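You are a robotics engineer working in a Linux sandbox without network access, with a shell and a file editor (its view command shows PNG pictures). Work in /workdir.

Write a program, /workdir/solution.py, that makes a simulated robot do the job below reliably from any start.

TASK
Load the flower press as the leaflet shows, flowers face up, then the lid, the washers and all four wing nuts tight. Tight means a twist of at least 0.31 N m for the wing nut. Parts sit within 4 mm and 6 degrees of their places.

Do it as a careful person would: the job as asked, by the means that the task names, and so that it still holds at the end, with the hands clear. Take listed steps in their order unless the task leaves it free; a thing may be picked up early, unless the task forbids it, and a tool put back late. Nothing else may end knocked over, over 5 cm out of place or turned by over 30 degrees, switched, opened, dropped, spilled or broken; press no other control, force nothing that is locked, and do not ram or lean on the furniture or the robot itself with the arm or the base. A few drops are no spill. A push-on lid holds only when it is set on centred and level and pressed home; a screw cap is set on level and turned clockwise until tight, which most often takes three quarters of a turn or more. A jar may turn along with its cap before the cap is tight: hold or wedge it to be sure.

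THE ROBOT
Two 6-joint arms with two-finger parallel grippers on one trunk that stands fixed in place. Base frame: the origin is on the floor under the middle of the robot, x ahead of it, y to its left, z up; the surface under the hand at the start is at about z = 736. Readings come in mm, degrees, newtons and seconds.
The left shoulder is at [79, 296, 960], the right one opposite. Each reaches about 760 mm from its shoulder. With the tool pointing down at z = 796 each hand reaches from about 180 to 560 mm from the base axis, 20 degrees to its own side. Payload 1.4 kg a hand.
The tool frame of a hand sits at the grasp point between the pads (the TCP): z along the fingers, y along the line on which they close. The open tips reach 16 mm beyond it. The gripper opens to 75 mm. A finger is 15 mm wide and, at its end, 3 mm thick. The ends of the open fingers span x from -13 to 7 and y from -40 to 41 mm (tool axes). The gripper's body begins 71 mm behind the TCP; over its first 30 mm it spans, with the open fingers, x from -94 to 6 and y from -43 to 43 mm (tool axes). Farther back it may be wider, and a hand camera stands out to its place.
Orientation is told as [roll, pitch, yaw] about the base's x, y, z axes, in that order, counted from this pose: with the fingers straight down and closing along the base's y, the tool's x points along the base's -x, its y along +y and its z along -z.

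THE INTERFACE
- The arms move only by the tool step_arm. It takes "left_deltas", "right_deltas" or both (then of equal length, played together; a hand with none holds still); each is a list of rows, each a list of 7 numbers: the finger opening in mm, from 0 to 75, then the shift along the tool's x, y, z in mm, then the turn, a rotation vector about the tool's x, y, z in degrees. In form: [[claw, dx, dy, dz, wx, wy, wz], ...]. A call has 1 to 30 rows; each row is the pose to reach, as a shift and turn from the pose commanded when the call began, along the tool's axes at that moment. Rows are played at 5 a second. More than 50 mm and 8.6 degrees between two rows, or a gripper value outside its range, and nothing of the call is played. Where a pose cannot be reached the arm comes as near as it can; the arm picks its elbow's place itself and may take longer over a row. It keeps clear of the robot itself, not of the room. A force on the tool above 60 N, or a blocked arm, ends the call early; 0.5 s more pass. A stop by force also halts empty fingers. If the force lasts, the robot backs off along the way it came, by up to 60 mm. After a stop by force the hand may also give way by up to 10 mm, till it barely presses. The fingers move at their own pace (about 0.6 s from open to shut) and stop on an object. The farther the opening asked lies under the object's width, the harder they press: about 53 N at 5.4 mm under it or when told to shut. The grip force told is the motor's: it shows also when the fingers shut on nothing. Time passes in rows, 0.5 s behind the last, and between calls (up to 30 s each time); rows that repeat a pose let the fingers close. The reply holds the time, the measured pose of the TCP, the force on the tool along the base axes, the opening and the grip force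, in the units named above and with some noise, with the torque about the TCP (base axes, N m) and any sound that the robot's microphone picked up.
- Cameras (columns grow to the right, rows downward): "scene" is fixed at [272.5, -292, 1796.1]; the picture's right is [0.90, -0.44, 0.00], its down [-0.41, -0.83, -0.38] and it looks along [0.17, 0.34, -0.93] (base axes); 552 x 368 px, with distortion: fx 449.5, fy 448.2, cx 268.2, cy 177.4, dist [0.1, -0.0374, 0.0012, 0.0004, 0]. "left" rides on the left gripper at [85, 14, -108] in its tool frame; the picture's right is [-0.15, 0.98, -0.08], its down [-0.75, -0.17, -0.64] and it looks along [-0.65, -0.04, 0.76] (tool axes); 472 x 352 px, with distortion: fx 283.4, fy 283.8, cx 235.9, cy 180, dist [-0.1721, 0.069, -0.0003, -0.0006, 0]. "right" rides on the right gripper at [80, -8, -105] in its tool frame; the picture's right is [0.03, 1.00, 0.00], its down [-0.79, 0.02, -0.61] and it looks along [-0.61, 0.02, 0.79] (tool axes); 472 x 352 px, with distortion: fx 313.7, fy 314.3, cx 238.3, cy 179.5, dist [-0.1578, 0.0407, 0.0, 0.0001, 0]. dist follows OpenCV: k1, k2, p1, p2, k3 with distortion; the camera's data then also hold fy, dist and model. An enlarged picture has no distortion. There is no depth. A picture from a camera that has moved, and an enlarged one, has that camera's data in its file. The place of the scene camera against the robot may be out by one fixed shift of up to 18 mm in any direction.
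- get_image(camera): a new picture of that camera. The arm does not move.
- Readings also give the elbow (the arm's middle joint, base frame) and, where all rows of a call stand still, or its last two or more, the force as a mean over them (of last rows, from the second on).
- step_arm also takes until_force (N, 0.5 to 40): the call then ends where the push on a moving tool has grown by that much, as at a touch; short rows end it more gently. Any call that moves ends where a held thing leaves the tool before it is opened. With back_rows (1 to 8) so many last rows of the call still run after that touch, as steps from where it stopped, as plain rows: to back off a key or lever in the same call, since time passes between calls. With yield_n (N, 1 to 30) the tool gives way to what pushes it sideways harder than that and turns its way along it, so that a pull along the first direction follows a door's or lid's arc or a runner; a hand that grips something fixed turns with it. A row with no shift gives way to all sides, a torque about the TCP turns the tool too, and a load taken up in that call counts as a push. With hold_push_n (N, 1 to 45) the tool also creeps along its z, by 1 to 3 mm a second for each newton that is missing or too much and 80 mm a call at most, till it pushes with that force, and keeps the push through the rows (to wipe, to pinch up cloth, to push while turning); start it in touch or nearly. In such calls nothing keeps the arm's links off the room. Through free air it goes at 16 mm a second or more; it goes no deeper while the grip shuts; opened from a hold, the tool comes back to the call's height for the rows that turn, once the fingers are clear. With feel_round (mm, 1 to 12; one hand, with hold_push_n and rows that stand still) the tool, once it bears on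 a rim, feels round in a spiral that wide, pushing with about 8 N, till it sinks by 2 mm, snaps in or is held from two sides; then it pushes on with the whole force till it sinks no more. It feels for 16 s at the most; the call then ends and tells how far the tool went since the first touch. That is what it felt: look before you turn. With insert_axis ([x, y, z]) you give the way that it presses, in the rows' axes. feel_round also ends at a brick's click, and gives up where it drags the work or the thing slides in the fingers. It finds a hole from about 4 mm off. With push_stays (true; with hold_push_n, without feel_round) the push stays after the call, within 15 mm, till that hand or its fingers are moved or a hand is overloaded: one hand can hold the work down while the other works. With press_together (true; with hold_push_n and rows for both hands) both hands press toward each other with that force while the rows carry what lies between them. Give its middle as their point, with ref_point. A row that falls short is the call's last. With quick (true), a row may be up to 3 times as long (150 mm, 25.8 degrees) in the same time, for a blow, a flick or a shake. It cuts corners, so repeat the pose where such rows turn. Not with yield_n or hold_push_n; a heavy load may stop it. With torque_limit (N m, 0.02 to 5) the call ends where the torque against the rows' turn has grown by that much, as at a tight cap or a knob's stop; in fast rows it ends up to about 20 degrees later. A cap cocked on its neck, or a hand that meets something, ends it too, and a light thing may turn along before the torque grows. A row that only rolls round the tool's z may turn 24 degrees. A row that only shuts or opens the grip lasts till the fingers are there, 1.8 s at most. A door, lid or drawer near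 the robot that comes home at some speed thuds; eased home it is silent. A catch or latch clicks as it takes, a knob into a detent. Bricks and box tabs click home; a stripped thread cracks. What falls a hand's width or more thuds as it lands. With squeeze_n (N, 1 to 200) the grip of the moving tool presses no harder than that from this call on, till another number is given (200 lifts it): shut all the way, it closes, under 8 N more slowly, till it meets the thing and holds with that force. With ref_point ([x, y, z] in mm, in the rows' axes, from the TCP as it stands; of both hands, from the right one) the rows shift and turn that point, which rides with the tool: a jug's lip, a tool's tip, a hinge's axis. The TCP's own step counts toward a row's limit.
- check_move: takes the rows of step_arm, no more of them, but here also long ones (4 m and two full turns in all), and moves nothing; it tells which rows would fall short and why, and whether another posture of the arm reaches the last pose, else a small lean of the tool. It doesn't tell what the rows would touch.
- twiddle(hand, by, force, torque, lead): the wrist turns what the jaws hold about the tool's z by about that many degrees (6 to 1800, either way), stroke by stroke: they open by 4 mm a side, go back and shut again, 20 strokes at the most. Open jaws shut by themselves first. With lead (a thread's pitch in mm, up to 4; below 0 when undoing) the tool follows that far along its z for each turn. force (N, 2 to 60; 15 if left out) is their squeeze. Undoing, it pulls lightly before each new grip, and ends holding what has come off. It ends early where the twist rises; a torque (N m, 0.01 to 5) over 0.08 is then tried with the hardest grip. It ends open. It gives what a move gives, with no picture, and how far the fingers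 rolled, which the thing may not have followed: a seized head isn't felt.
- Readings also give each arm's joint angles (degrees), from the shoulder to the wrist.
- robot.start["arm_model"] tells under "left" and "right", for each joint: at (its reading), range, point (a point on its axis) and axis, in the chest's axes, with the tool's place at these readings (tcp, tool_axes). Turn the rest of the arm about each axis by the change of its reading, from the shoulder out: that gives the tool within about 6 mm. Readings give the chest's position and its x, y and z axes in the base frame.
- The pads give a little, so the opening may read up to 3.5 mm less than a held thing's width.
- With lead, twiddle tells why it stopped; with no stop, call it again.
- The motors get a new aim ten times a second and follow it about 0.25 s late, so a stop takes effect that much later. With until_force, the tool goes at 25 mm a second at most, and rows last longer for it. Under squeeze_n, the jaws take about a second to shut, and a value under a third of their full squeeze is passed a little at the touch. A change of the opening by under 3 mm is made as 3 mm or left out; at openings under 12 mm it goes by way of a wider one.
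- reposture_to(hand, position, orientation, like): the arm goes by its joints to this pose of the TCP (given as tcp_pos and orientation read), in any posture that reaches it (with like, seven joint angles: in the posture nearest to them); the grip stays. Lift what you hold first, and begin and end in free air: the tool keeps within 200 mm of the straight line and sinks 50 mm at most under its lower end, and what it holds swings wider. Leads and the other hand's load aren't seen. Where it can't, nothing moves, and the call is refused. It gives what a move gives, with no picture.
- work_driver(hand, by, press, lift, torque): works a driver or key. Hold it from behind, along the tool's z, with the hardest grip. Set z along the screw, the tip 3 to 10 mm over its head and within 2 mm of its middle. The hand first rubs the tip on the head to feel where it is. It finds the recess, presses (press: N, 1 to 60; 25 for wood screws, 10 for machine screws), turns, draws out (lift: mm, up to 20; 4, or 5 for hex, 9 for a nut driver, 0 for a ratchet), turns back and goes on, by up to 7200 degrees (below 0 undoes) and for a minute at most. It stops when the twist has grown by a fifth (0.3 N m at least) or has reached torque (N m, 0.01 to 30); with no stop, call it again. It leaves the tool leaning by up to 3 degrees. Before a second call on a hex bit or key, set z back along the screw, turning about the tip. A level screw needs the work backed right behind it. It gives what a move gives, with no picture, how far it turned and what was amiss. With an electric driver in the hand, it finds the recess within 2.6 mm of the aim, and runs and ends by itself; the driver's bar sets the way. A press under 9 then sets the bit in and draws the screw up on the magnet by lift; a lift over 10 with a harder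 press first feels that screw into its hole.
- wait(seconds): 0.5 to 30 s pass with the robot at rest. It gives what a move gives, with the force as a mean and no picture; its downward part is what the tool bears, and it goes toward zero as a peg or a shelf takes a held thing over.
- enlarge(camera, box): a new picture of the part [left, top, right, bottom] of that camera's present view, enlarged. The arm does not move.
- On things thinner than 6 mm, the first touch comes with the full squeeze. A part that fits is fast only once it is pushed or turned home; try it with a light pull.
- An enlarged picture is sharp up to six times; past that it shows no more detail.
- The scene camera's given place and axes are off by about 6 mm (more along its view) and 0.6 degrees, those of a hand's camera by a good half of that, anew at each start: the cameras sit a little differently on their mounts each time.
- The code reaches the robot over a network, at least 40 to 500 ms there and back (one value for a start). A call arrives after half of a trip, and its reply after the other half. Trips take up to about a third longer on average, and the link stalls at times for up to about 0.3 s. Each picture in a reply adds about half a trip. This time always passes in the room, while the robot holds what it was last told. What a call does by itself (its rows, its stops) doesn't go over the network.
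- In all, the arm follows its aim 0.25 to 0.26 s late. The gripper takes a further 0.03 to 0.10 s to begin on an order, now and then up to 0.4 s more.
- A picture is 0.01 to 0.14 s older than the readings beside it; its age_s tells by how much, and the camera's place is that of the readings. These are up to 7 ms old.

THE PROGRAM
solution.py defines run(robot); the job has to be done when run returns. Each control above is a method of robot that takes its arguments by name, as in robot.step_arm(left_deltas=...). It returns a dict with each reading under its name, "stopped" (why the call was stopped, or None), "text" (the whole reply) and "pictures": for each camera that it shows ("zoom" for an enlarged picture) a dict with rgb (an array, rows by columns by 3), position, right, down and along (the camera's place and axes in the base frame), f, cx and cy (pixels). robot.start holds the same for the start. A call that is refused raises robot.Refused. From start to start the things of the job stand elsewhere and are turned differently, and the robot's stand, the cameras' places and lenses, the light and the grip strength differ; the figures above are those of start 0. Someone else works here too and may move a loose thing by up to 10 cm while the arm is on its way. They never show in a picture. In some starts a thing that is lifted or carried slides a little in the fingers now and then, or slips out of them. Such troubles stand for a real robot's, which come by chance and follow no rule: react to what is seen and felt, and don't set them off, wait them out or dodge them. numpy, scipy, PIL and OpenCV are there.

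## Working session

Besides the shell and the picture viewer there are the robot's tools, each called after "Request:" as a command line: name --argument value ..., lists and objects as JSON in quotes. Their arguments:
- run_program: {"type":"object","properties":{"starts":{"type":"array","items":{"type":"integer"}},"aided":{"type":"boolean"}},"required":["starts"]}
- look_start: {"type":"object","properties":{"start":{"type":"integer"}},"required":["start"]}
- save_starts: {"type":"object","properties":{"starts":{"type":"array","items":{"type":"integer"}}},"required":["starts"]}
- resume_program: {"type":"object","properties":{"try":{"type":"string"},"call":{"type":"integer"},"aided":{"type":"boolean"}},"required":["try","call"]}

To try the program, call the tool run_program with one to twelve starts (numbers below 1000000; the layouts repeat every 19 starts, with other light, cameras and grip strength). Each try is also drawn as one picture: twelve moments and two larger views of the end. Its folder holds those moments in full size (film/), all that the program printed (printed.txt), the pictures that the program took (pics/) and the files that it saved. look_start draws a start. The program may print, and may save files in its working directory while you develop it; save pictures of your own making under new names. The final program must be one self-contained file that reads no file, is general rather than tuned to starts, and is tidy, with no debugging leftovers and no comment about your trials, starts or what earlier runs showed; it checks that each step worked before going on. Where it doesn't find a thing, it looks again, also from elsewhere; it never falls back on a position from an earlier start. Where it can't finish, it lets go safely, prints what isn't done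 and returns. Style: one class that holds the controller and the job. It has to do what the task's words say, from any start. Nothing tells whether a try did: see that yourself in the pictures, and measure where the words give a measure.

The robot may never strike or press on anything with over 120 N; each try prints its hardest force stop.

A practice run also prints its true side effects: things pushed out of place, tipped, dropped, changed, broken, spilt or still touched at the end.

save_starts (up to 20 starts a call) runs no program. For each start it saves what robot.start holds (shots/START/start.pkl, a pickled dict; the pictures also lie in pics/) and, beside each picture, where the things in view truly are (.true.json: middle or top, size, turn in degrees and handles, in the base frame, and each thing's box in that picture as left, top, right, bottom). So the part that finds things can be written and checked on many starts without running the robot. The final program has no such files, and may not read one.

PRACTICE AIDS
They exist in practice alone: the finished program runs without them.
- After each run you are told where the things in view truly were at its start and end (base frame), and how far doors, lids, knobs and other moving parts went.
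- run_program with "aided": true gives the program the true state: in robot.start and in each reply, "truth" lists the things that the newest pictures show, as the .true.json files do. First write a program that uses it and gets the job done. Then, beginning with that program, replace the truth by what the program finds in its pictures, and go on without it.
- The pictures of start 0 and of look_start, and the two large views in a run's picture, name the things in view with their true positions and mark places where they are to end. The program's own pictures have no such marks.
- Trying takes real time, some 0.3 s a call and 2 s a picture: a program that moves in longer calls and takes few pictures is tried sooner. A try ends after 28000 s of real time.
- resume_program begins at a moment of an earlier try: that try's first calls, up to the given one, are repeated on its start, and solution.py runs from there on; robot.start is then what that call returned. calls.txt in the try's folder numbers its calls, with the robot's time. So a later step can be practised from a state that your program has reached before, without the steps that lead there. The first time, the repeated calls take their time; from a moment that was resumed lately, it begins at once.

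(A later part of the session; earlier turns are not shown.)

Request:
run_program --starts '[100,101,102,103,104,105,106,107,108,109,110,111]' --aided false

```text
start 100: the program ran to its end; ended at 3031 s after 1988 calls; force stops 0; side effects: none; picture: runs/039_start100/film.png
truly, at the start (base frame, mm): flower press base middle [514.0, 19.0, 778.0], turned -158.0 degrees; spacer card middle [510.0, 232.0, 760.0], turned -86.0 degrees; daisy blotter middle [664.0, 246.0, 760.0], turned 96.0 degrees; spacer card middle [570.0, 378.0, 760.0], turned 89.0 degrees; pansy blotter middle [491.0, 372.0, 760.0], turned -84.0 degrees; spacer card middle [593.0, 242.0, 760.0], turned 98.0 degrees; fern blotter middle [438.0, 223.0, 760.0], turned 84.0 degrees; spacer card middle [645.0, 394.0, 760.0], turned 100.0 degrees; flower press lid middle [640.0, -186.0, 773.0], turned 98.0 degrees; thick washer middle [547.0, -109.0, 759.0], turned -75.0 degrees; thick washer middle [558.0, -158.0, 759.0], turned -81.0 degrees; thick washer middle [567.0, -213.0, 759.0], turned 101.0 degrees; thick washer middle [574.0, -264.0, 759.0], turned 84.0 degrees; wing nut middle [454.0, 87.0, 752.0], turned -82.0 degrees; wing nut middle [478.0, -201.0, 756.0], turned 68.0 degrees; wing nut middle [406.0, -181.0, 752.0], turned 178.0 degrees
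truly, at the end (base frame, mm): flower press base middle [343.0, -9.0, 778.0], turned -92.0 degrees; spacer card middle [342.0, -9.0, 764.0], turned -92.0 degrees; daisy blotter middle [343.0, -9.0, 768.0], turned 88.0 degrees; spacer card middle [342.0, -9.0, 771.0], turned -91.0 degrees; pansy blotter middle [343.0, -9.0, 775.0], turned 89.0 degrees; spacer card middle [343.0, -9.0, 779.0], turned 89.0 degrees; fern blotter middle [342.0, -10.0, 782.0], turned 89.0 degrees; spacer card middle [342.0, -9.0, 786.0], turned -91.0 degrees; flower press lid middle [342.0, -9.0, 804.0], turned 89.0 degrees; thick washer middle [316.0, 40.0, 798.0], turned -165.0 degrees; thick washer middle [314.0, -57.0, 798.0], turned -40.0 degrees; wing nut middle [317.0, 40.0, 807.0], turned 143.0 degrees; wing nut middle [371.0, 38.0, 807.0], turned -92.0 degrees; wing nut middle [368.0, -59.0, 807.0], turned 94.0 degrees; wing nut middle [314.0, -57.0, 808.0], turned -129.0 degrees; iron middle [297.0, 787.0, 954.0], turned -86.0 degrees
The press is loaded and its four wing nuts are tight.

start 101: the program ran to its end; ended at 2863 s after 1905 calls; force stops 0; side effects: none; picture: runs/039_start101/film.png
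truly, at the start (base frame, mm): flower press base middle [523.0, 34.0, 778.0], turned 130.0 degrees; spacer card middle [420.0, 225.0, 758.0], turned 78.0 degrees; daisy blotter middle [499.0, 221.0, 758.0], turned -88.0 degrees; spacer card middle [573.0, 217.0, 758.0], turned -81.0 degrees; pansy blotter middle [649.0, 209.0, 758.0], turned -66.0 degrees; spacer card middle [505.0, 366.0, 758.0], turned -96.0 degrees; fern blotter middle [655.0, 358.0, 758.0], turned -102.0 degrees; spacer card middle [579.0, 362.0, 758.0], turned -107.0 degrees; flower press lid middle [529.0, -264.0, 774.0], turned 52.0 degrees; thick washer middle [485.0, -143.0, 757.0], turned -97.0 degrees; thick washer middle [486.0, -199.0, 757.0], turned -77.0 degrees; wing nut middle [352.0, 188.0, 751.0], turned 27.0 degrees; wing nut middle [318.0, -256.0, 751.0], turned 131.0 degrees; wing nut middle [392.0, -241.0, 755.0], turned -50.0 degrees; wing nut middle [415.0, -282.0, 755.0], turned -31.0 degrees; wing nut tray middle [498.0, -226.0, 749.0], turned -89.0 degrees
truly, at the end (base frame, mm): flower press base middle [364.0, -18.0, 778.0], turned 94.0 degrees; spacer card middle [363.0, -17.0, 763.0], turned 94.0 degrees; daisy blotter middle [364.0, -19.0, 767.0], turned -87.0 degrees; spacer card middle [363.0, -19.0, 778.0], turned -87.0 degrees; pansy blotter middle [364.0, -18.0, 774.0], turned -87.0 degrees; spacer card middle [364.0, -19.0, 771.0], turned 93.0 degrees; fern blotter middle [363.0, -17.0, 782.0], turned -87.0 degrees; spacer card middle [363.0, -17.0, 786.0], turned 93.0 degrees; flower press lid middle [364.0, -17.0, 804.0], turned 94.0 degrees; thick washer middle [333.0, 30.0, 798.0], turned 162.0 degrees; thick washer middle [395.0, -65.0, 797.0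], turned 18.0 degrees; thick washer middle [340.0, -69.0, 797.0], turned 5.0 degrees; wing nut middle [333.0, 30.0, 808.0], turned 94.0 degrees; wing nut middle [339.0, -69.0, 807.0], turned 173.0 degrees; wing nut middle [395.0, -65.0, 807.0], turned 47.0 degrees; wing nut middle [388.0, 34.0, 808.0], turned -3.0 degrees
The press is loaded and its four wing nuts are tight.

start 102: the program ran to its end; ended at 2738 s after 1643 calls; force stops 0; side effects: none; picture: runs/039_start102/film.png
truly, at the start (base frame, mm): flower press base middle [550.0, -29.0, 772.0], turned -172.0 degrees; spacer card middle [543.0, 323.0, 750.0], turned 92.0 degrees; daisy blotter middle [627.0, 328.0, 750.0], turned -92.0 degrees; spacer card middle [624.0, 175.0, 750.0], turned 102.0 degrees; pansy blotter middle [388.0, 175.0, 750.0], turned 96.0 degrees; spacer card middle [470.0, 320.0, 750.0], turned 98.0 degrees; fern blotter middle [549.0, 174.0, 750.0], turned -75.0 degrees; spacer card middle [469.0, 178.0, 750.0], turned 105.0 degrees; flower press lid middle [625.0, -170.0, 764.0], turned 116.0 degrees; thick washer middle [533.0, -155.0, 749.0], turned -67.0 degrees; thick washer middle [553.0, -211.0, 749.0], turned -73.0 degrees; thick washer middle [570.0, -269.0, 749.0], turned 97.0 degrees; thick washer middle [587.0, -319.0, 749.0], turned -79.0 degrees; wing nut middle [367.0, -112.0, 743.0], turned -9.0 degrees; wing nut middle [352.0, -293.0, 743.0], turned 158.0 degrees; wing nut middle [462.0, -236.0, 747.0], turned 49.0 degrees
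truly, at the end (base frame, mm): flower press base middle [357.0, 2.0, 772.0], turned -79.0 degrees; spacer card middle [356.0, 3.0, 772.0], turned -79.0 degrees; daisy blotter middle [356.0, 2.0, 760.0], turned 101.0 degrees; spacer card middle [356.0, 3.0, 780.0], turned 101.0 degrees; pansy blotter middle [357.0, 2.0, 768.0], turned 101.0 degrees; spacer card middle [357.0, 3.0, 764.0], turned -79.0 degrees; fern blotter middle [357.0, 3.0, 776.0], turned 101.0 degrees; spacer card middle [356.0, 3.0, 756.0], turned 101.0 degrees; flower press lid middle [357.0, 3.0, 799.0], turned 102.0 degrees; thick washer middle [317.0, 49.0, 793.0], turned -162.0 degrees; thick washer middle [395.0, -44.0, 793.0], turned 22.0 degrees; thick washer middle [376.0, 60.0, 793.0], turned -14.0 degrees; thick washer middle [338.0, -55.0, 793.0], turned 167.0 degrees; wing nut middle [318.0, 48.0, 803.0], turned 23.0 degrees; wing nut middle [396.0, -44.0, 803.0], turned -5.0 degrees; wing nut middle [376.0, 60.0, 803.0], turned 46.0 degrees
The press is loaded and its four wing nuts are tight.

start 103: the program ran to its end; ended at 3249 s after 1892 calls; force stops 0; side effects: none; picture: runs/039_start103/film.png
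truly, at the start (base frame, mm): flower press base middle [527.0, 5.0, 780.0], turned -180.0 degrees; spacer card middle [550.0, 395.0, 759.0], turned 76.0 degrees; daisy blotter middle [481.0, 246.0, 759.0], turned -84.0 degrees; spacer card middle [565.0, 248.0, 759.0], turned 95.0 degrees; fern blotter middle [477.0, 396.0, 759.0], turned -95.0 degrees; spacer card middle [404.0, 243.0, 759.0], turned -75.0 degrees; pansy blotter middle [636.0, 252.0, 759.0], turned 98.0 degrees; spacer card middle [636.0, 399.0, 759.0], turned -87.0 degrees; flower press lid middle [655.0, -147.0, 774.0], turned -156.0 degrees; thick washer middle [553.0, -118.0, 760.0], turned -86.0 degrees; thick washer middle [557.0, -177.0, 760.0], turned 102.0 degrees; thick washer middle [561.0, -228.0, 760.0], turned 85.0 degrees; thick washer middle [565.0, -285.0, 760.0], turned -85.0 degrees; wing nut middle [475.0, -124.0, 757.0], turned 111.0 degrees; wing nut middle [412.0, -264.0, 752.0], turned 13.0 degrees; wing nut middle [438.0, -198.0, 752.0], turned -54.0 degrees
truly, at the end (base frame, mm): flower press base middle [370.0, 6.0, 780.0], turned -95.0 degrees; spacer card middle [370.0, 7.0, 773.0], turned -95.0 degrees; daisy blotter middle [370.0, 7.0, 769.0], turned -95.0 degrees; spacer card middle [370.0, 7.0, 780.0], turned 85.0 degrees; fern blotter middle [370.0, 6.0, 777.0], turned -95.0 degrees; spacer card middle [370.0, 6.0, 765.0], turned -95.0 degrees; pansy blotter middle [370.0, 5.0, 784.0], turned -95.0 degrees; spacer card middle [370.0, 6.0, 788.0], turned 85.0 degrees; flower press lid middle [369.0, 7.0, 807.0], turned -95.0 degrees; thick washer middle [345.0, 60.0, 800.0], turned -180.0 degrees; thick washer middle [337.0, -42.0, 800.0], turned 177.0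 degrees; wing nut middle [337.0, -42.0, 811.0], turned 37.0 degrees; iron middle [274.0, 793.0, 965.0], turned -86.0 degrees; blotter tray middle [521.0, 320.0, 750.0], turned -86.0 degrees; wing nut tray middle [570.0, -198.0, 751.0], turned -86.0 degrees
The press is loaded and its four wing nuts are tight.

start 104: the program ran to its end; ended at 3245 s after 1881 calls; force stops 0; side effects: none; picture: runs/039_start104/film.png
truly, at the start (base frame, mm): flower press base middle [551.0, 95.0, 779.0], turned -169.0 degrees; spacer card middle [412.0, 228.0, 759.0], turned -87.0 degrees; daisy blotter middle [643.0, 247.0, 759.0], turned 93.0 degrees; spacer card middle [630.0, 392.0, 759.0], turned -95.0 degrees; fern blotter middle [490.0, 234.0, 759.0], turned -87.0 degrees; spacer card middle [482.0, 381.0, 759.0], turned -99.0 degrees; pansy blotter middle [556.0, 384.0, 759.0], turned -84.0 degrees; spacer card middle [568.0, 246.0, 759.0], turned 99.0 degrees; flower press lid middle [589.0, -135.0, 775.0], turned 157.0 degrees; thick washer middle [527.0, -176.0, 759.0], turned -79.0 degrees; thick washer middle [537.0, -224.0, 759.0], turned 99.0 degrees; thick washer middle [548.0, -276.0, 759.0], turned 78.0 degrees; wing nut middle [351.0, -30.0, 752.0], turned -4.0 degrees; wing nut middle [413.0, -287.0, 752.0], turned -100.0 degrees; wing nut middle [326.0, -179.0, 752.0], turned 27.0 degrees; wing nut middle [476.0, -288.0, 756.0], turned 51.0 degrees
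truly, at the end (base frame, mm): flower press base middle [351.0, -6.0, 779.0], turned -88.0 degrees; spacer card middle [351.0, -6.0, 764.0], turned -88.0 degrees; daisy blotter middle [351.0, -5.0, 768.0], turned 92.0 degrees; spacer card middle [351.0, -6.0, 787.0], turned -87.0 degrees; fern blotter middle [351.0, -5.0, 775.0], turned 92.0 degrees; spacer card middle [350.0, -5.0, 772.0], turned 92.0 degrees; pansy blotter middle [351.0, -6.0, 783.0], turned 93.0 degrees; spacer card middle [351.0, -6.0, 779.0], turned 93.0 degrees; flower press lid middle [351.0, -5.0, 805.0], turned -87.0 degrees; thick washer middle [381.0, -54.0, 798.0], turned -167.0 degrees; thick washer middle [326.0, -56.0, 798.0], turned 150.0 degrees; wing nut middle [381.0, -54.0, 808.0], turned -80.0 degrees; wing nut middle [326.0, -56.0, 808.0], turned 42.0 degrees; wing nut middle [322.0, 42.0, 808.0], turned 65.0 degrees; wing nut middle [377.0, 45.0, 808.0], turned 49.0 degrees; blotter tray middle [520.0, 311.0, 750.0], turned -84.0 degrees
The press is loaded and its four wing nuts are tight.

start 105: the program ran to its end; ended at 3530 s after 2136 calls; force stops 0; side effects: none; picture: runs/039_start105/film.png
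truly, at the start (base frame, mm): flower press base middle [528.0, 14.0, 778.0], turned 104.0 degrees; spacer card middle [615.0, 334.0, 757.0], turned -89.0 degrees; daisy blotter middle [675.0, 176.0, 757.0], turned 75.0 degrees; spacer card middle [446.0, 204.0, 757.0], turned -107.0 degrees; pansy blotter middle [599.0, 193.0, 757.0], turned 81.0 degrees; spacer card middle [540.0, 346.0, 757.0], turned -98.0 degrees; fern blotter middle [694.0, 329.0, 757.0], turned 104.0 degrees; spacer card middle [523.0, 197.0, 757.0], turned 88.0 degrees; flower press lid middle [605.0, -173.0, 774.0], turned -52.0 degrees; thick washer middle [574.0, -322.0, 757.0], turned -79.0 degrees; wing nut middle [457.0, -170.0, 754.0], turned 93.0 degrees; wing nut middle [482.0, -242.0, 751.0], turned -167.0 degrees; wing nut middle [414.0, -314.0, 748.0], turned 78.0 degrees; wing nut middle [494.0, -320.0, 754.0], turned -57.0 degrees; iron middle [344.0, 780.0, 958.0], turned -89.0 degrees; blotter tray middle [569.0, 268.0, 748.0], turned -96.0 degrees
truly, at the end (base frame, mm): flower press base middle [371.0, -9.0, 778.0], turned 85.0 degrees; spacer card middle [371.0, -9.0, 786.0], turned 85.0 degrees; daisy blotter middle [371.0, -9.0, 767.0], turned -95.0 degrees; spacer card middle [370.0, -8.0, 763.0], turned 85.0 degrees; spacer card middle [371.0, -10.0, 778.0], turned 85.0 degrees; fern blotter middle [372.0, -9.0, 782.0], turned -95.0 degrees; flower press lid middle [371.0, -9.0, 805.0], turned -94.0 degrees; thick washer middle [347.0, 44.0, 799.0], turned -26.0 degrees; thick washer middle [395.0, -62.0, 799.0], turned -70.0 degrees; thick washer middle [404.0, 40.0, 799.0], turned -24.0 degrees; thick washer middle [339.0, -57.0, 799.0], turned 3.0 degrees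; wing nut middle [347.0, 45.0, 809.0], turned -130.0 degrees; wing nut middle [338.0, -57.0, 809.0], turned -43.0 degrees; wing nut middle [404.0, 39.0, 812.0], turned 50.0 degrees; wing nut middle [395.0, -62.0, 809.0], turned -52.0 degrees; iron middle [344.0, 780.0, 958.0], turned -89.0 degrees
Stopped because the press could not be slid within reach. Not done: tightening the wing nuts.

start 106: the program ran to its end; ended at 3384 s after 1760 calls; force stops 0; side effects: none; picture: runs/039_start106/film.png
truly, at the start (base frame, mm): flower press base middle [498.0, 190.0, 780.0], turned -157.0 degrees; spacer card middle [351.0, 377.0, 762.0], turned -85.0 degrees; daisy blotter middle [427.0, 523.0, 762.0], turned 91.0 degrees; spacer card middle [584.0, 384.0, 762.0], turned 83.0 degrees; pansy blotter middle [579.0, 521.0, 762.0], turned -94.0 degrees; spacer card middle [433.0, 377.0, 762.0], turned 100.0 degrees; fern blotter middle [505.0, 526.0, 762.0], turned 94.0 degrees; spacer card middle [510.0, 381.0, 762.0], turned 91.0 degrees; flower press lid middle [571.0, -53.0, 777.0], turned 62.0 degrees; thick washer middle [527.0, 3.0, 761.0], turned 86.0 degrees; thick washer middle [522.0, -50.0, 761.0], turned 82.0 degrees; thick washer middle [522.0, -109.0, 762.0], turned 74.0 degrees; wing nut middle [435.0, -10.0, 758.0], turned -112.0 degrees; wing nut middle [469.0, -233.0, 754.0], turned 81.0 degrees; wing nut middle [328.0, -192.0, 754.0], turned 24.0 degrees; wing nut middle [444.0, -151.0, 758.0], turned -5.0 degrees
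truly, at the end (base frame, mm): flower press base middle [338.0, 5.0, 780.0], turned -86.0 degrees; spacer card middle [338.0, 5.0, 766.0], turned 94.0 degrees; daisy blotter middle [337.0, 6.0, 769.0], turned -87.0 degrees; spacer card middle [337.0, 6.0, 788.0], turned 93.0 degrees; pansy blotter middle [338.0, 5.0, 777.0], turned -87.0 degrees; spacer card middle [337.0, 5.0, 773.0], turned -87.0 degrees; fern blotter middle [337.0, 5.0, 784.0], turned -87.0 degrees; spacer card middle [338.0, 5.0, 780.0], turned -87.0 degrees; flower press lid middle [337.0, 6.0, 805.0], turned 94.0 degrees; thick washer middle [361.0, 56.0, 799.0], turned -167.0 degrees; thick washer middle [313.0, -45.0, 799.0], turned -65.0 degrees; thick washer middle [367.0, -41.0, 799.0], turned -132.0 degrees; wing nut middle [368.0, -42.0, 809.0], turned -110.0 degrees; wing nut middle [314.0, -45.0, 809.0], turned -124.0 degrees; wing nut middle [307.0, 52.0, 809.0], turned 32.0 degrees; wing nut middle [361.0, 55.0, 809.0], turned -17.0 degrees
The press is loaded and its four wing nuts are tight.

start 107: the program ran to its end; ended at 2075 s after 1316 calls; force stops 0; side effects: none; picture: runs/039_start107/film.png
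truly, at the start (base frame, mm): flower press base middle [525.0, 169.0, 776.0], turned 153.0 degrees; spacer card middle [441.0, 356.0, 755.0], turned 101.0 degrees; daisy blotter middle [650.0, 492.0, 755.0], turned 90.0 degrees; spacer card middle [658.0, 352.0, 755.0], turned -75.0 degrees; pansy blotter middle [513.0, 353.0, 755.0], turned 94.0 degrees; spacer card middle [509.0, 496.0, 755.0], turned -83.0 degrees; fern blotter middle [580.0, 355.0, 755.0], turned 93.0 degrees; spacer card middle [583.0, 495.0, 755.0], turned -91.0 degrees; flower press lid middle [586.0, -76.0, 770.0], turned -117.0 degrees; thick washer middle [525.0, -1.0, 753.0], turned 89.0 degrees; thick washer middle [523.0, -57.0, 753.0], turned 100.0 degrees; thick washer middle [529.0, -179.0, 753.0], turned -83.0 degrees; wing nut middle [367.0, 35.0, 747.0], turned 135.0 degrees; wing nut middle [394.0, -138.0, 747.0], turned 43.0 degrees; wing nut middle [290.0, -215.0, 747.0], turned 103.0 degrees; wing nut middle [438.0, -191.0, 751.0], turned -21.0 degrees
truly, at the end (base frame, mm): flower press base middle [343.0, 59.0, 776.0], turned -127.0 degrees; spacer card middle [344.0, 59.0, 760.0], turned -127.0 degrees; daisy blotter middle [342.0, 60.0, 764.0], turned -127.0 degrees; spacer card middle [343.0, 60.0, 784.0], turned 53.0 degrees; pansy blotter middle [343.0, 60.0, 772.0], turned -127.0 degrees; spacer card middle [343.0, 60.0, 768.0], turned 53.0 degrees; fern blotter middle [343.0, 60.0, 780.0], turned -127.0 degrees; spacer card middle [342.0, 60.0, 776.0], turned 53.0 degrees; flower press lid middle [343.0, 60.0, 803.0], turned -127.0 degrees; thick washer middle [352.0, 119.0, 797.0], turned 127.0 degrees; thick washer middle [335.0, 0.0, 797.0], turned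 116.0 degrees; thick washer middle [288.0, 36.0, 797.0], turned 32.0 degrees; thick washer middle [398.0, 84.0, 797.0], turned 108.0 degrees; wing nut middle [265.0, 5.0, 747.0], turned 127.0 degrees; wing nut middle [288.0, 35.0, 814.0], turned 36.0 degrees; wing nut middle [335.0, 0.0, 814.0], turned 125.0 degrees
Stopped because no nut could be picked up. Not done: tightening the wing nuts.

start 108: the program ran to its end; ended at 3429 s after 1825 calls; force stops 0; side effects: none; picture: runs/039_start108/film.png
truly, at the start (base frame, mm): flower press base middle [511.0, 89.0, 772.0], turned 7.0 degrees; spacer card middle [414.0, 277.0, 755.0], turned -93.0 degrees; daisy blotter middle [513.0, 404.0, 755.0], turned -104.0 degrees; spacer card middle [640.0, 246.0, 755.0], turned -83.0 degrees; pansy blotter middle [589.0, 400.0, 755.0], turned -106.0 degrees; spacer card middle [565.0, 254.0, 755.0], turned 84.0 degrees; fern blotter middle [485.0, 267.0, 755.0], turned -87.0 degrees; spacer card middle [665.0, 385.0, 755.0], turned 80.0 degrees; flower press lid middle [550.0, -118.0, 768.0], turned -109.0 degrees; thick washer middle [496.0, -77.0, 753.0], turned -88.0 degrees; thick washer middle [492.0, -134.0, 754.0], turned -93.0 degrees; thick washer middle [489.0, -191.0, 753.0], turned -85.0 degrees; thick washer middle [485.0, -252.0, 753.0], turned -93.0 degrees; wing nut middle [329.0, -97.0, 744.0], turned -2.0 degrees; wing nut middle [279.0, -135.0, 744.0], turned 35.0 degrees; wing nut middle [305.0, -249.0, 744.0], turned 44.0 degrees
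truly, at the end (base frame, mm): flower press base middle [353.0, 55.0, 772.0], turned 107.0 degrees; spacer card middle [353.0, 56.0, 758.0], turned -73.0 degrees; daisy blotter middle [353.0, 55.0, 762.0], turned 106.0 degrees; spacer card middle [353.0, 56.0, 773.0], turned -74.0 degrees; pansy blotter middle [353.0, 56.0, 769.0], turned 106.0 degrees; spacer card middle [352.0, 55.0, 766.0], turned -74.0 degrees; fern blotter middle [353.0, 56.0, 777.0], turned 106.0 degrees; spacer card middle [352.0, 56.0, 780.0], turned -73.0 degrees; flower press lid middle [352.0, 55.0, 798.0], turned -73.0 degrees; thick washer middle [341.0, 2.0, 792.0], turned 92.0 degrees; thick washer middle [364.0, 109.0, 792.0], turned 162.0 degrees; thick washer middle [392.0, 17.0, 792.0], turned -154.0 degrees; thick washer middle [313.0, 93.0, 792.0], turned -167.0 degrees; wing nut middle [313.0, 93.0, 801.0], turned 52.0 degrees; wing nut middle [365.0, 109.0, 801.0], turned 47.0 degrees; wing nut middle [341.0, 1.0, 801.0], turned -120.0 degrees
The press is loaded and its four wing nuts are tight.

start 109: the program ran to its end; ended at 3562 s after 2107 calls; force stops 0; side effects: none; picture: runs/039_start109/film.png
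truly, at the start (base frame, mm): flower press base middle [491.0, -81.0, 776.0], turned 169.0 degrees; spacer card middle [395.0, 129.0, 755.0], turned -87.0 degrees; daisy blotter middle [475.0, 138.0, 755.0], turned -79.0 degrees; spacer card middle [637.0, 151.0, 755.0], turned 101.0 degrees; fern blotter middle [560.0, 148.0, 755.0], turned 101.0 degrees; spacer card middle [464.0, 286.0, 755.0], turned -93.0 degrees; pansy blotter middle [545.0, 297.0, 755.0], turned -82.0 degrees; spacer card middle [629.0, 302.0, 755.0], turned 95.0 degrees; flower press lid middle [636.0, -293.0, 771.0], turned 15.0 degrees; thick washer middle [578.0, -224.0, 754.0], turned 101.0 degrees; thick washer middle [605.0, -387.0, 754.0], turned -87.0 degrees; wing nut middle [434.0, -235.0, 745.0], turned 56.0 degrees; wing nut middle [383.0, -387.0, 745.0], turned -87.0 degrees; wing nut middle [462.0, -292.0, 746.0], turned -124.0 degrees; wing nut middle [563.0, -378.0, 752.0], turned -62.0 degrees; iron middle [267.0, 690.0, 959.0], turned -84.0 degrees
truly, at the end (base frame, mm): flower press base middle [349.0, -13.0, 776.0], turned -88.0 degrees; spacer card middle [350.0, -12.0, 761.0], turned -88.0 degrees; daisy blotter middle [348.0, -13.0, 765.0], turned -88.0 degrees; fern blotter middle [350.0, -13.0, 772.0], turned -88.0 degrees; spacer card middle [350.0, -12.0, 768.0], turned 92.0 degrees; pansy blotter middle [350.0, -14.0, 780.0], turned -88.0 degrees; spacer card middle [349.0, -13.0, 776.0], turned -88.0 degrees; flower press lid middle [350.0, -13.0, 802.0], turned 92.0 degrees; thick washer middle [379.0, -63.0, 796.0], turned 13.0 degrees; thick washer middle [376.0, 39.0, 796.0], turned 26.0 degrees; wing nut middle [376.0, 39.0, 806.0], turned -144.0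 degrees; wing nut middle [323.0, -65.0, 806.0], turned -180.0 degrees; wing nut middle [319.0, 37.0, 806.0], turned 35.0 degrees; wing nut middle [380.0, -63.0, 806.0], turned -64.0 degrees; iron middle [267.0, 690.0, 959.0], turned -84.0 degrees; blotter tray middle [521.0, 233.0, 746.0], turned -78.0 degrees
The press is loaded and its four wing nuts are tight.

start 110: the program ran to its end; ended at 2632 s after 1838 calls; force stops 0; side effects: none; picture: runs/039_start110/film.png
truly, at the start (base frame, mm): flower press base middle [547.0, 93.0, 770.0], turned -109.0 degrees; spacer card middle [511.0, 290.0, 750.0], turned 81.0 degrees; daisy blotter middle [518.0, 435.0, 750.0], turned -101.0 degrees; spacer card middle [665.0, 282.0, 750.0], turned 98.0 degrees; fern blotter middle [440.0, 295.0, 750.0], turned 80.0 degrees; spacer card middle [666.0, 424.0, 750.0], turned 78.0 degrees; pansy blotter middle [584.0, 289.0, 750.0], turned 93.0 degrees; spacer card middle [590.0, 429.0, 750.0], turned 86.0 degrees; flower press lid middle [646.0, -157.0, 764.0], turned -80.0 degrees; thick washer middle [564.0, -62.0, 749.0], turned 85.0 degrees; thick washer middle [556.0, -115.0, 749.0], turned 83.0 degrees; thick washer middle [545.0, -178.0, 749.0], turned -97.0 degrees; thick washer middle [536.0, -231.0, 749.0], turned -105.0 degrees; wing nut middle [363.0, -35.0, 743.0], turned 131.0 degrees; wing nut middle [387.0, -292.0, 743.0], turned -121.0 degrees; wing nut middle [475.0, -145.0, 747.0], turned 52.0 degrees
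truly, at the end (base frame, mm): flower press base middle [353.0, -11.0, 770.0], turned -79.0 degrees; spacer card middle [354.0, -11.0, 755.0], turned -80.0 degrees; daisy blotter middle [353.0, -10.0, 759.0], turned 100.0 degrees; spacer card middle [354.0, -11.0, 778.0], turned -80.0 degrees; fern blotter middle [354.0, -11.0, 766.0], turned 101.0 degrees; pansy blotter middle [354.0, -11.0, 774.0], turned 100.0 degrees; spacer card middle [353.0, -10.0, 763.0], turned -80.0 degrees; flower press lid middle [353.0, -11.0, 796.0], turned -78.0 degrees; thick washer middle [335.0, -65.0, 790.0], turned -103.0 degrees; thick washer middle [390.0, -55.0, 790.0], turned 98.0 degrees; thick washer middle [316.0, 33.0, 790.0], turned -21.0 degrees; wing nut middle [316.0, 34.0, 800.0], turned -142.0 degrees; wing nut middle [390.0, -55.0, 800.0], turned 114.0 degrees; wing nut middle [335.0, -65.0, 800.0], turned 114.0 degrees; wing nut middle [371.0, 44.0, 800.0], turned -133.0 degrees; blotter tray middle [549.0, 361.0, 741.0], turned -94.0 degrees
The press is loaded and its four wing nuts are tight.

start 111: the program ran to its end; ended at 3011 s after 1947 calls; force stops 0; side effects: none; picture: runs/039_start111/film.png
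truly, at the start (base frame, mm): flower press base middle [545.0, 149.0, 784.0], turned 101.0 degrees; spacer card middle [570.0, 506.0, 765.0], turned 118.0 degrees; daisy blotter middle [472.0, 315.0, 765.0], turned -71.0 degrees; spacer card middle [621.0, 365.0, 765.0], turned -68.0 degrees; fern blotter middle [430.0, 458.0, 765.0], turned -76.0 degrees; spacer card middle [503.0, 483.0, 765.0], turned 112.0 degrees; pansy blotter middle [398.0, 294.0, 765.0], turned -79.0 degrees; spacer card middle [543.0, 341.0, 765.0], turned -78.0 degrees; flower press lid middle [622.0, -92.0, 779.0], turned -179.0 degrees; thick washer middle [525.0, -22.0, 764.0], turned -91.0 degrees; thick washer middle [525.0, -79.0, 764.0], turned -82.0 degrees; thick washer middle [526.0, -135.0, 764.0], turned -91.0 degrees; thick washer middle [525.0, -194.0, 764.0], turned -93.0 degrees; wing nut middle [375.0, -44.0, 758.0], turned -142.0 degrees; wing nut middle [388.0, -130.0, 758.0], turned 94.0 degrees; wing nut middle [444.0, -94.0, 762.0], turned 91.0 degrees
truly, at the end (base frame, mm): flower press base middle [336.0, -13.0, 784.0], turned 84.0 degrees; spacer card middle [334.0, -13.0, 785.0], turned 84.0 degrees; daisy blotter middle [335.0, -14.0, 774.0], turned -97.0 degrees; spacer card middle [336.0, -13.0, 792.0], turned -97.0 degrees; fern blotter middle [335.0, -13.0, 781.0], turned -96.0 degrees; spacer card middle [335.0, -14.0, 770.0], turned -96.0 degrees; pansy blotter middle [336.0, -13.0, 788.0], turned -97.0 degrees; spacer card middle [335.0, -13.0, 777.0], turned -96.0 degrees; flower press lid middle [336.0, -13.0, 810.0], turned -96.0 degrees; thick washer middle [314.0, 39.0, 804.0], turned -21.0 degrees; thick washer middle [357.0, -65.0, 804.0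], turned 125.0 degrees; thick washer middle [368.0, 33.0, 804.0], turned 169.0 degrees; thick washer middle [303.0, -59.0, 804.0], turned 155.0 degrees; wing nut middle [313.0, 39.0, 814.0], turned 2.0 degrees; wing nut middle [358.0, -65.0, 814.0], turned -80.0 degrees; wing nut middle [303.0, -59.0, 814.0], turned -112.0 degrees
The press is loaded and its four wing nuts are tight.
```

```bash
cd /workdir
ls runs/039_start105 runs/039_start105/film; ls runs/039_start105/pics | wc -l; ls runs/039_start105/pics | tail -4; tail -5 runs/039_start105/calls.txt | cut -c1-400; cat dev/harness.py
```

```text
runs/039_start105:
calls.txt
film
film.png
pics
printed.txt
solution.py

runs/039_start105/film:
00_0s.png
01_72s.png
02_187s.png
03_301s.png
04_583s.png
05_893s.png
06_1230s.png
07_1682s.png
08_2298s.png
09_2682s.png
10_3131s.png
11_3530s.png
1392
998_zoom.json
998_zoom.png
999_zoom.json
999_zoom.png
2132 3518.8 s enlarge
2133 3521.8 s step_arm
2134 3522.0 s enlarge
2135 3525.2 s step_arm
2136 3529.4 s step_arm
import sys,pickle,os,time,glob,traceback
from fp import *
np.set_printoptions(precision=2,suppress=True,linewidth=200)
T0=time.time()
class Dev(FlowerPress):
    budget=600; marked=0; between=1100
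    def __init__(s,robot,resume=None):
        global T0; T0=time.time()
        if resume:
            s.__dict__.update(pickle.load(open('/workdir/runs/'+resume,'rb'))); s.robot=robot; upgrade(s)
            if 'left_tcp_pos' in robot.start: s.now=robot.start
            for a in s.arms: a.load=np.zeros(6)+a.load*(np.ndim(a.load)>0)
        else:
            super().__init__(robot); s.n=0; s.truth0=robot.start.get('truth'); s.key='%.0f_%.0f_%.0f'%tuple(s.scene_pose[:3,3])
        s.vfile=open('views.pkl','ab')
    def call(s,control,**kw):
        if time.time()-T0>Dev.budget or (Dev.budget<1e9 and time.time()-max(T0,Dev.marked)>Dev.between) or (Dev.budget<1e9 and os.path.exists('/workdir/STOP')): Dev.budget=1e9; raise KeyError('dev budget')
        s.n+=1
        r=super().call(control,**kw)
        if r.get('truth'): s.truth=r['truth']
        if control not in('enlarge','get_image'):
            odd=[l for l in r['text'].split('\n') if not l.startswith(('stops so far','time_s','left_','right_','chest','left joints','right joints'))]
            if odd: print('  [%d %s]'%(s.n,control),odd)
        return r
    def look(s,*a,**k):
        v=super().look(*a,**k); v.n=s.n; v.truth=getattr(s,'truth',None)
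        d=dict(v.__dict__); d.pop('rgb'); pickle.dump(d,s.vfile); s.vfile.flush(); return v
    def mark(s,name):
        s.call('wait',seconds=0.5); Dev.marked=time.time()
        pickle.dump({k:v for k,v in s.__dict__.items() if k not in('robot','vfile')},open(f'ck_{s.n}.pkl','wb')); print('CK',name,s.n,'t=%.0f real=%.0f'%(s.now['time_s'],time.time()-T0))
    def calibrate(s):
        f=f'/workdir/cache/{s.key}.pkl'
        if os.path.exists(f):
            d=pickle.load(open(f,'rb')); s.table=d['table']; s.table_tone=d['tone']
            for a in s.arms: a.offset,a.foot,a.mount=d[a.name]; s.anchor(a); s.park(a)
        else:
            super().calibrate()
            d=dict(table=s.table,tone=s.table_tone,**{a.name:(a.offset,a.foot,a.mount) for a in s.arms})
            pickle.dump(d,open(s.key+'.cal','wb'))
            try: pickle.dump(d,open(f,'wb'))
            except OSError: pass
    def job(s,first=0,last=6):
        try:
            for f in [s.calibrate,s.get_to_know,s.arrange,s.load_cards,s.close_press,s.fasten][first:last]: f(); s.mark('STEP '+f.__name__)
            s.withdraw(); print('SUCCESS')
        except Exception: traceback.print_exc(file=sys.stdout); s.mark('fail')
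    faults=()
    def lower_onto_studs(s,arm,part):
        for f in s.faults:
            if f[0]==part.kind and f[1]==len(s.on_press(part.kind)):
                s.faults=[g for g in s.faults if g is not f]; print('FAULT',f)
                end=s.over_seat(part,s.STUD_TOP*s.scale+10); here=s.hand(arm)
                goal=nudged(here,gap(end,here)*f[2]) if f[2]<1 else end
                goal=nudged(goal,np.r_[s.press.frame[:3,:3]@[f[3],f[4],0],0,0,f[5]])
                s.travel(arm,goal if f[2]==1 else s.raised(arm,goal))
                s.grip(arm,max(20,s.opening(arm)+10)); s.grip(arm,0,6); part.frame=s.hand(arm)@part.grip
                return False
        return super().lower_onto_studs(arm,part)
    def install(s,kind,place,face=None):
        if ('flip',len(s.on_press('card'))) in s.faults and kind=='card':
            print('FAULT flip'); c=[c for c in s.loose('card') if c.face==face][0]; c.face_down=True; s.lay_face_up(c); print('FLIPPED',c.face_down,s.middle(c)); s.mark('flipped')
        super().install(kind,place,face)
    def see(s):
        s.call('get_image',camera='scene'); T=list(s.truth)
        for c in('left','right'):
            s.call('get_image',camera=c); T+=[t for t in s.truth if not any(t['name']==u['name'] and norm(np.array(t['centre'])-u['centre'])<3 for u in T)]
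        s.truth=T
    def tp(s,name,near=None):
        s.see(); t=s.true(name,near,True)[0]; print('   T',t['name'],t['centre'],t['yaw'],t['tilt']); return np.array(t['centre']),t['yaw']
    def tell(s,arm,nut):
        if not s.truth0: return
        s.look(arm); p=apply(s.press.frame,nut.seat[:3,3])
        print('      T',[(t['centre'],t['yaw']) for t in s.true('lid',None,True)[:1]+s.true('nut',p,True)[:1]],arm.load[5])
    def ft(s,a): return np.r_[s.now.get(a.name+'_mean force',s.now[a.name+'_force']),s.now[a.name+'_ft_torque']]
    def true(s,name,near=None,fresh=False):
        T=[t for t in (s.truth if fresh else s.truth0) if name in t['name'] and ('tray' in name or 'tray' not in t['name'])]
        if near is not None: T.sort(key=lambda t:norm(np.array(t['centre'][:2])-near[:2]))
        return T
def views(run):
    out={}; f=open(f'/workdir/runs/{run}/views.pkl','rb'); pics=sorted(glob.glob(f'/workdir/runs/{run}/pics/*zoom.png'),key=lambda p:int(os.path.basename(p).split('_')[0]))
    while True:
        try: d=pickle.load(f)
        except EOFError:
            for v,p in zip(list(out.values())[::-1],pics[::-1]): v.file=p
            return out
        out[d['n']]=LazyView(run=run,**d)
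class LazyView(Record):
    def __getattr__(s,k):
        if k!='rgb': raise AttributeError(k)
        s.rgb=cv2.imread(s.file)[...,::-1].copy(); return s.rgb
def offline(run,ck=None):
    f=f'/workdir/runs/{run}/ck_{ck}.pkl' if ck else min(glob.glob(f'/workdir/runs/{run}/ck_*.pkl'),key=lambda f:int(f.split('_')[-1][:-4]))
    s=Dev.__new__(Dev); s.__dict__.update(pickle.load(open(f,'rb')))
    for a in s.arms: a.load=np.zeros(6)
    upgrade(s); return s
def upgrade(s):
    for t in s.things+s.fitted: t.__dict__.setdefault('askew',False); t.__dict__.setdefault('stop',None); t.__dict__.setdefault('face_down',False); t.__dict__.setdefault('pinched',False)
    s.__dict__.setdefault('papers',{})
    if not hasattr(s,'parts_tray'): s.parts_tray=min(s.loose('tray'),key=lambda t:t.frame[1,3],default=None)
def grid(v,frame,half,pitch,step):
    "picture on the xy plane of frame; rows x, columns y, grid lines every step"
    n=[int(2*h/pitch) for h in half]
    im=np.ascontiguousarray(FlowerPress.rectify(v,frame@pose(None,[-half[0],-half[1],0]),n,pitch)[...,::-1]); o=im.copy()
    for a in np.arange(-(max(half)//step),max(half)//step+1)*step:
        r,c=int(round((a+half[0])/pitch)),int(round((a+half[1])/pitch))
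        cv2.line(o,(0,r),(n[1],r),(255,255,0)); cv2.line(o,(c,0),(c,n[0]),(255,255,0))
        for i in(im,o): cv2.putText(i,'%g'%a,(0,r),0,0.35,(0,0,255)); cv2.putText(i,'%g'%a,(c,10),0,0.35,(0,0,255))
    return cv2.addWeighted(im,.7,o,.3,0)
def overlay(s,v,things,z=1):
    im=cv2.resize(np.ascontiguousarray(v.rgb[...,::-1]),None,fx=z,fy=z)
    for t in things:
        for p in s.project(v,s.outline(t,v)[0]): cv2.circle(im,tuple((((p+.5)*z-.5)*16).astype(int)),8,(0,255,0),-1,cv2.LINE_AA,4)
    return im
def label(im,t):
    cv2.putText(im,t,(2,12),0,.45,(0,0,255)); return im
def from_truth(s,t):
    n=t['name']; kind='base' if 'base' in n else 'lid' if 'lid' in n else 'washer' if 'washer' in n else 'nut' if 'nut' in n else 'card'
    return s.make_thing(kind,pose(spin(t['yaw']),np.array(t['centre'])-UP*t['size'][2]/2),n.split()[0] if kind=='card' else None)
```

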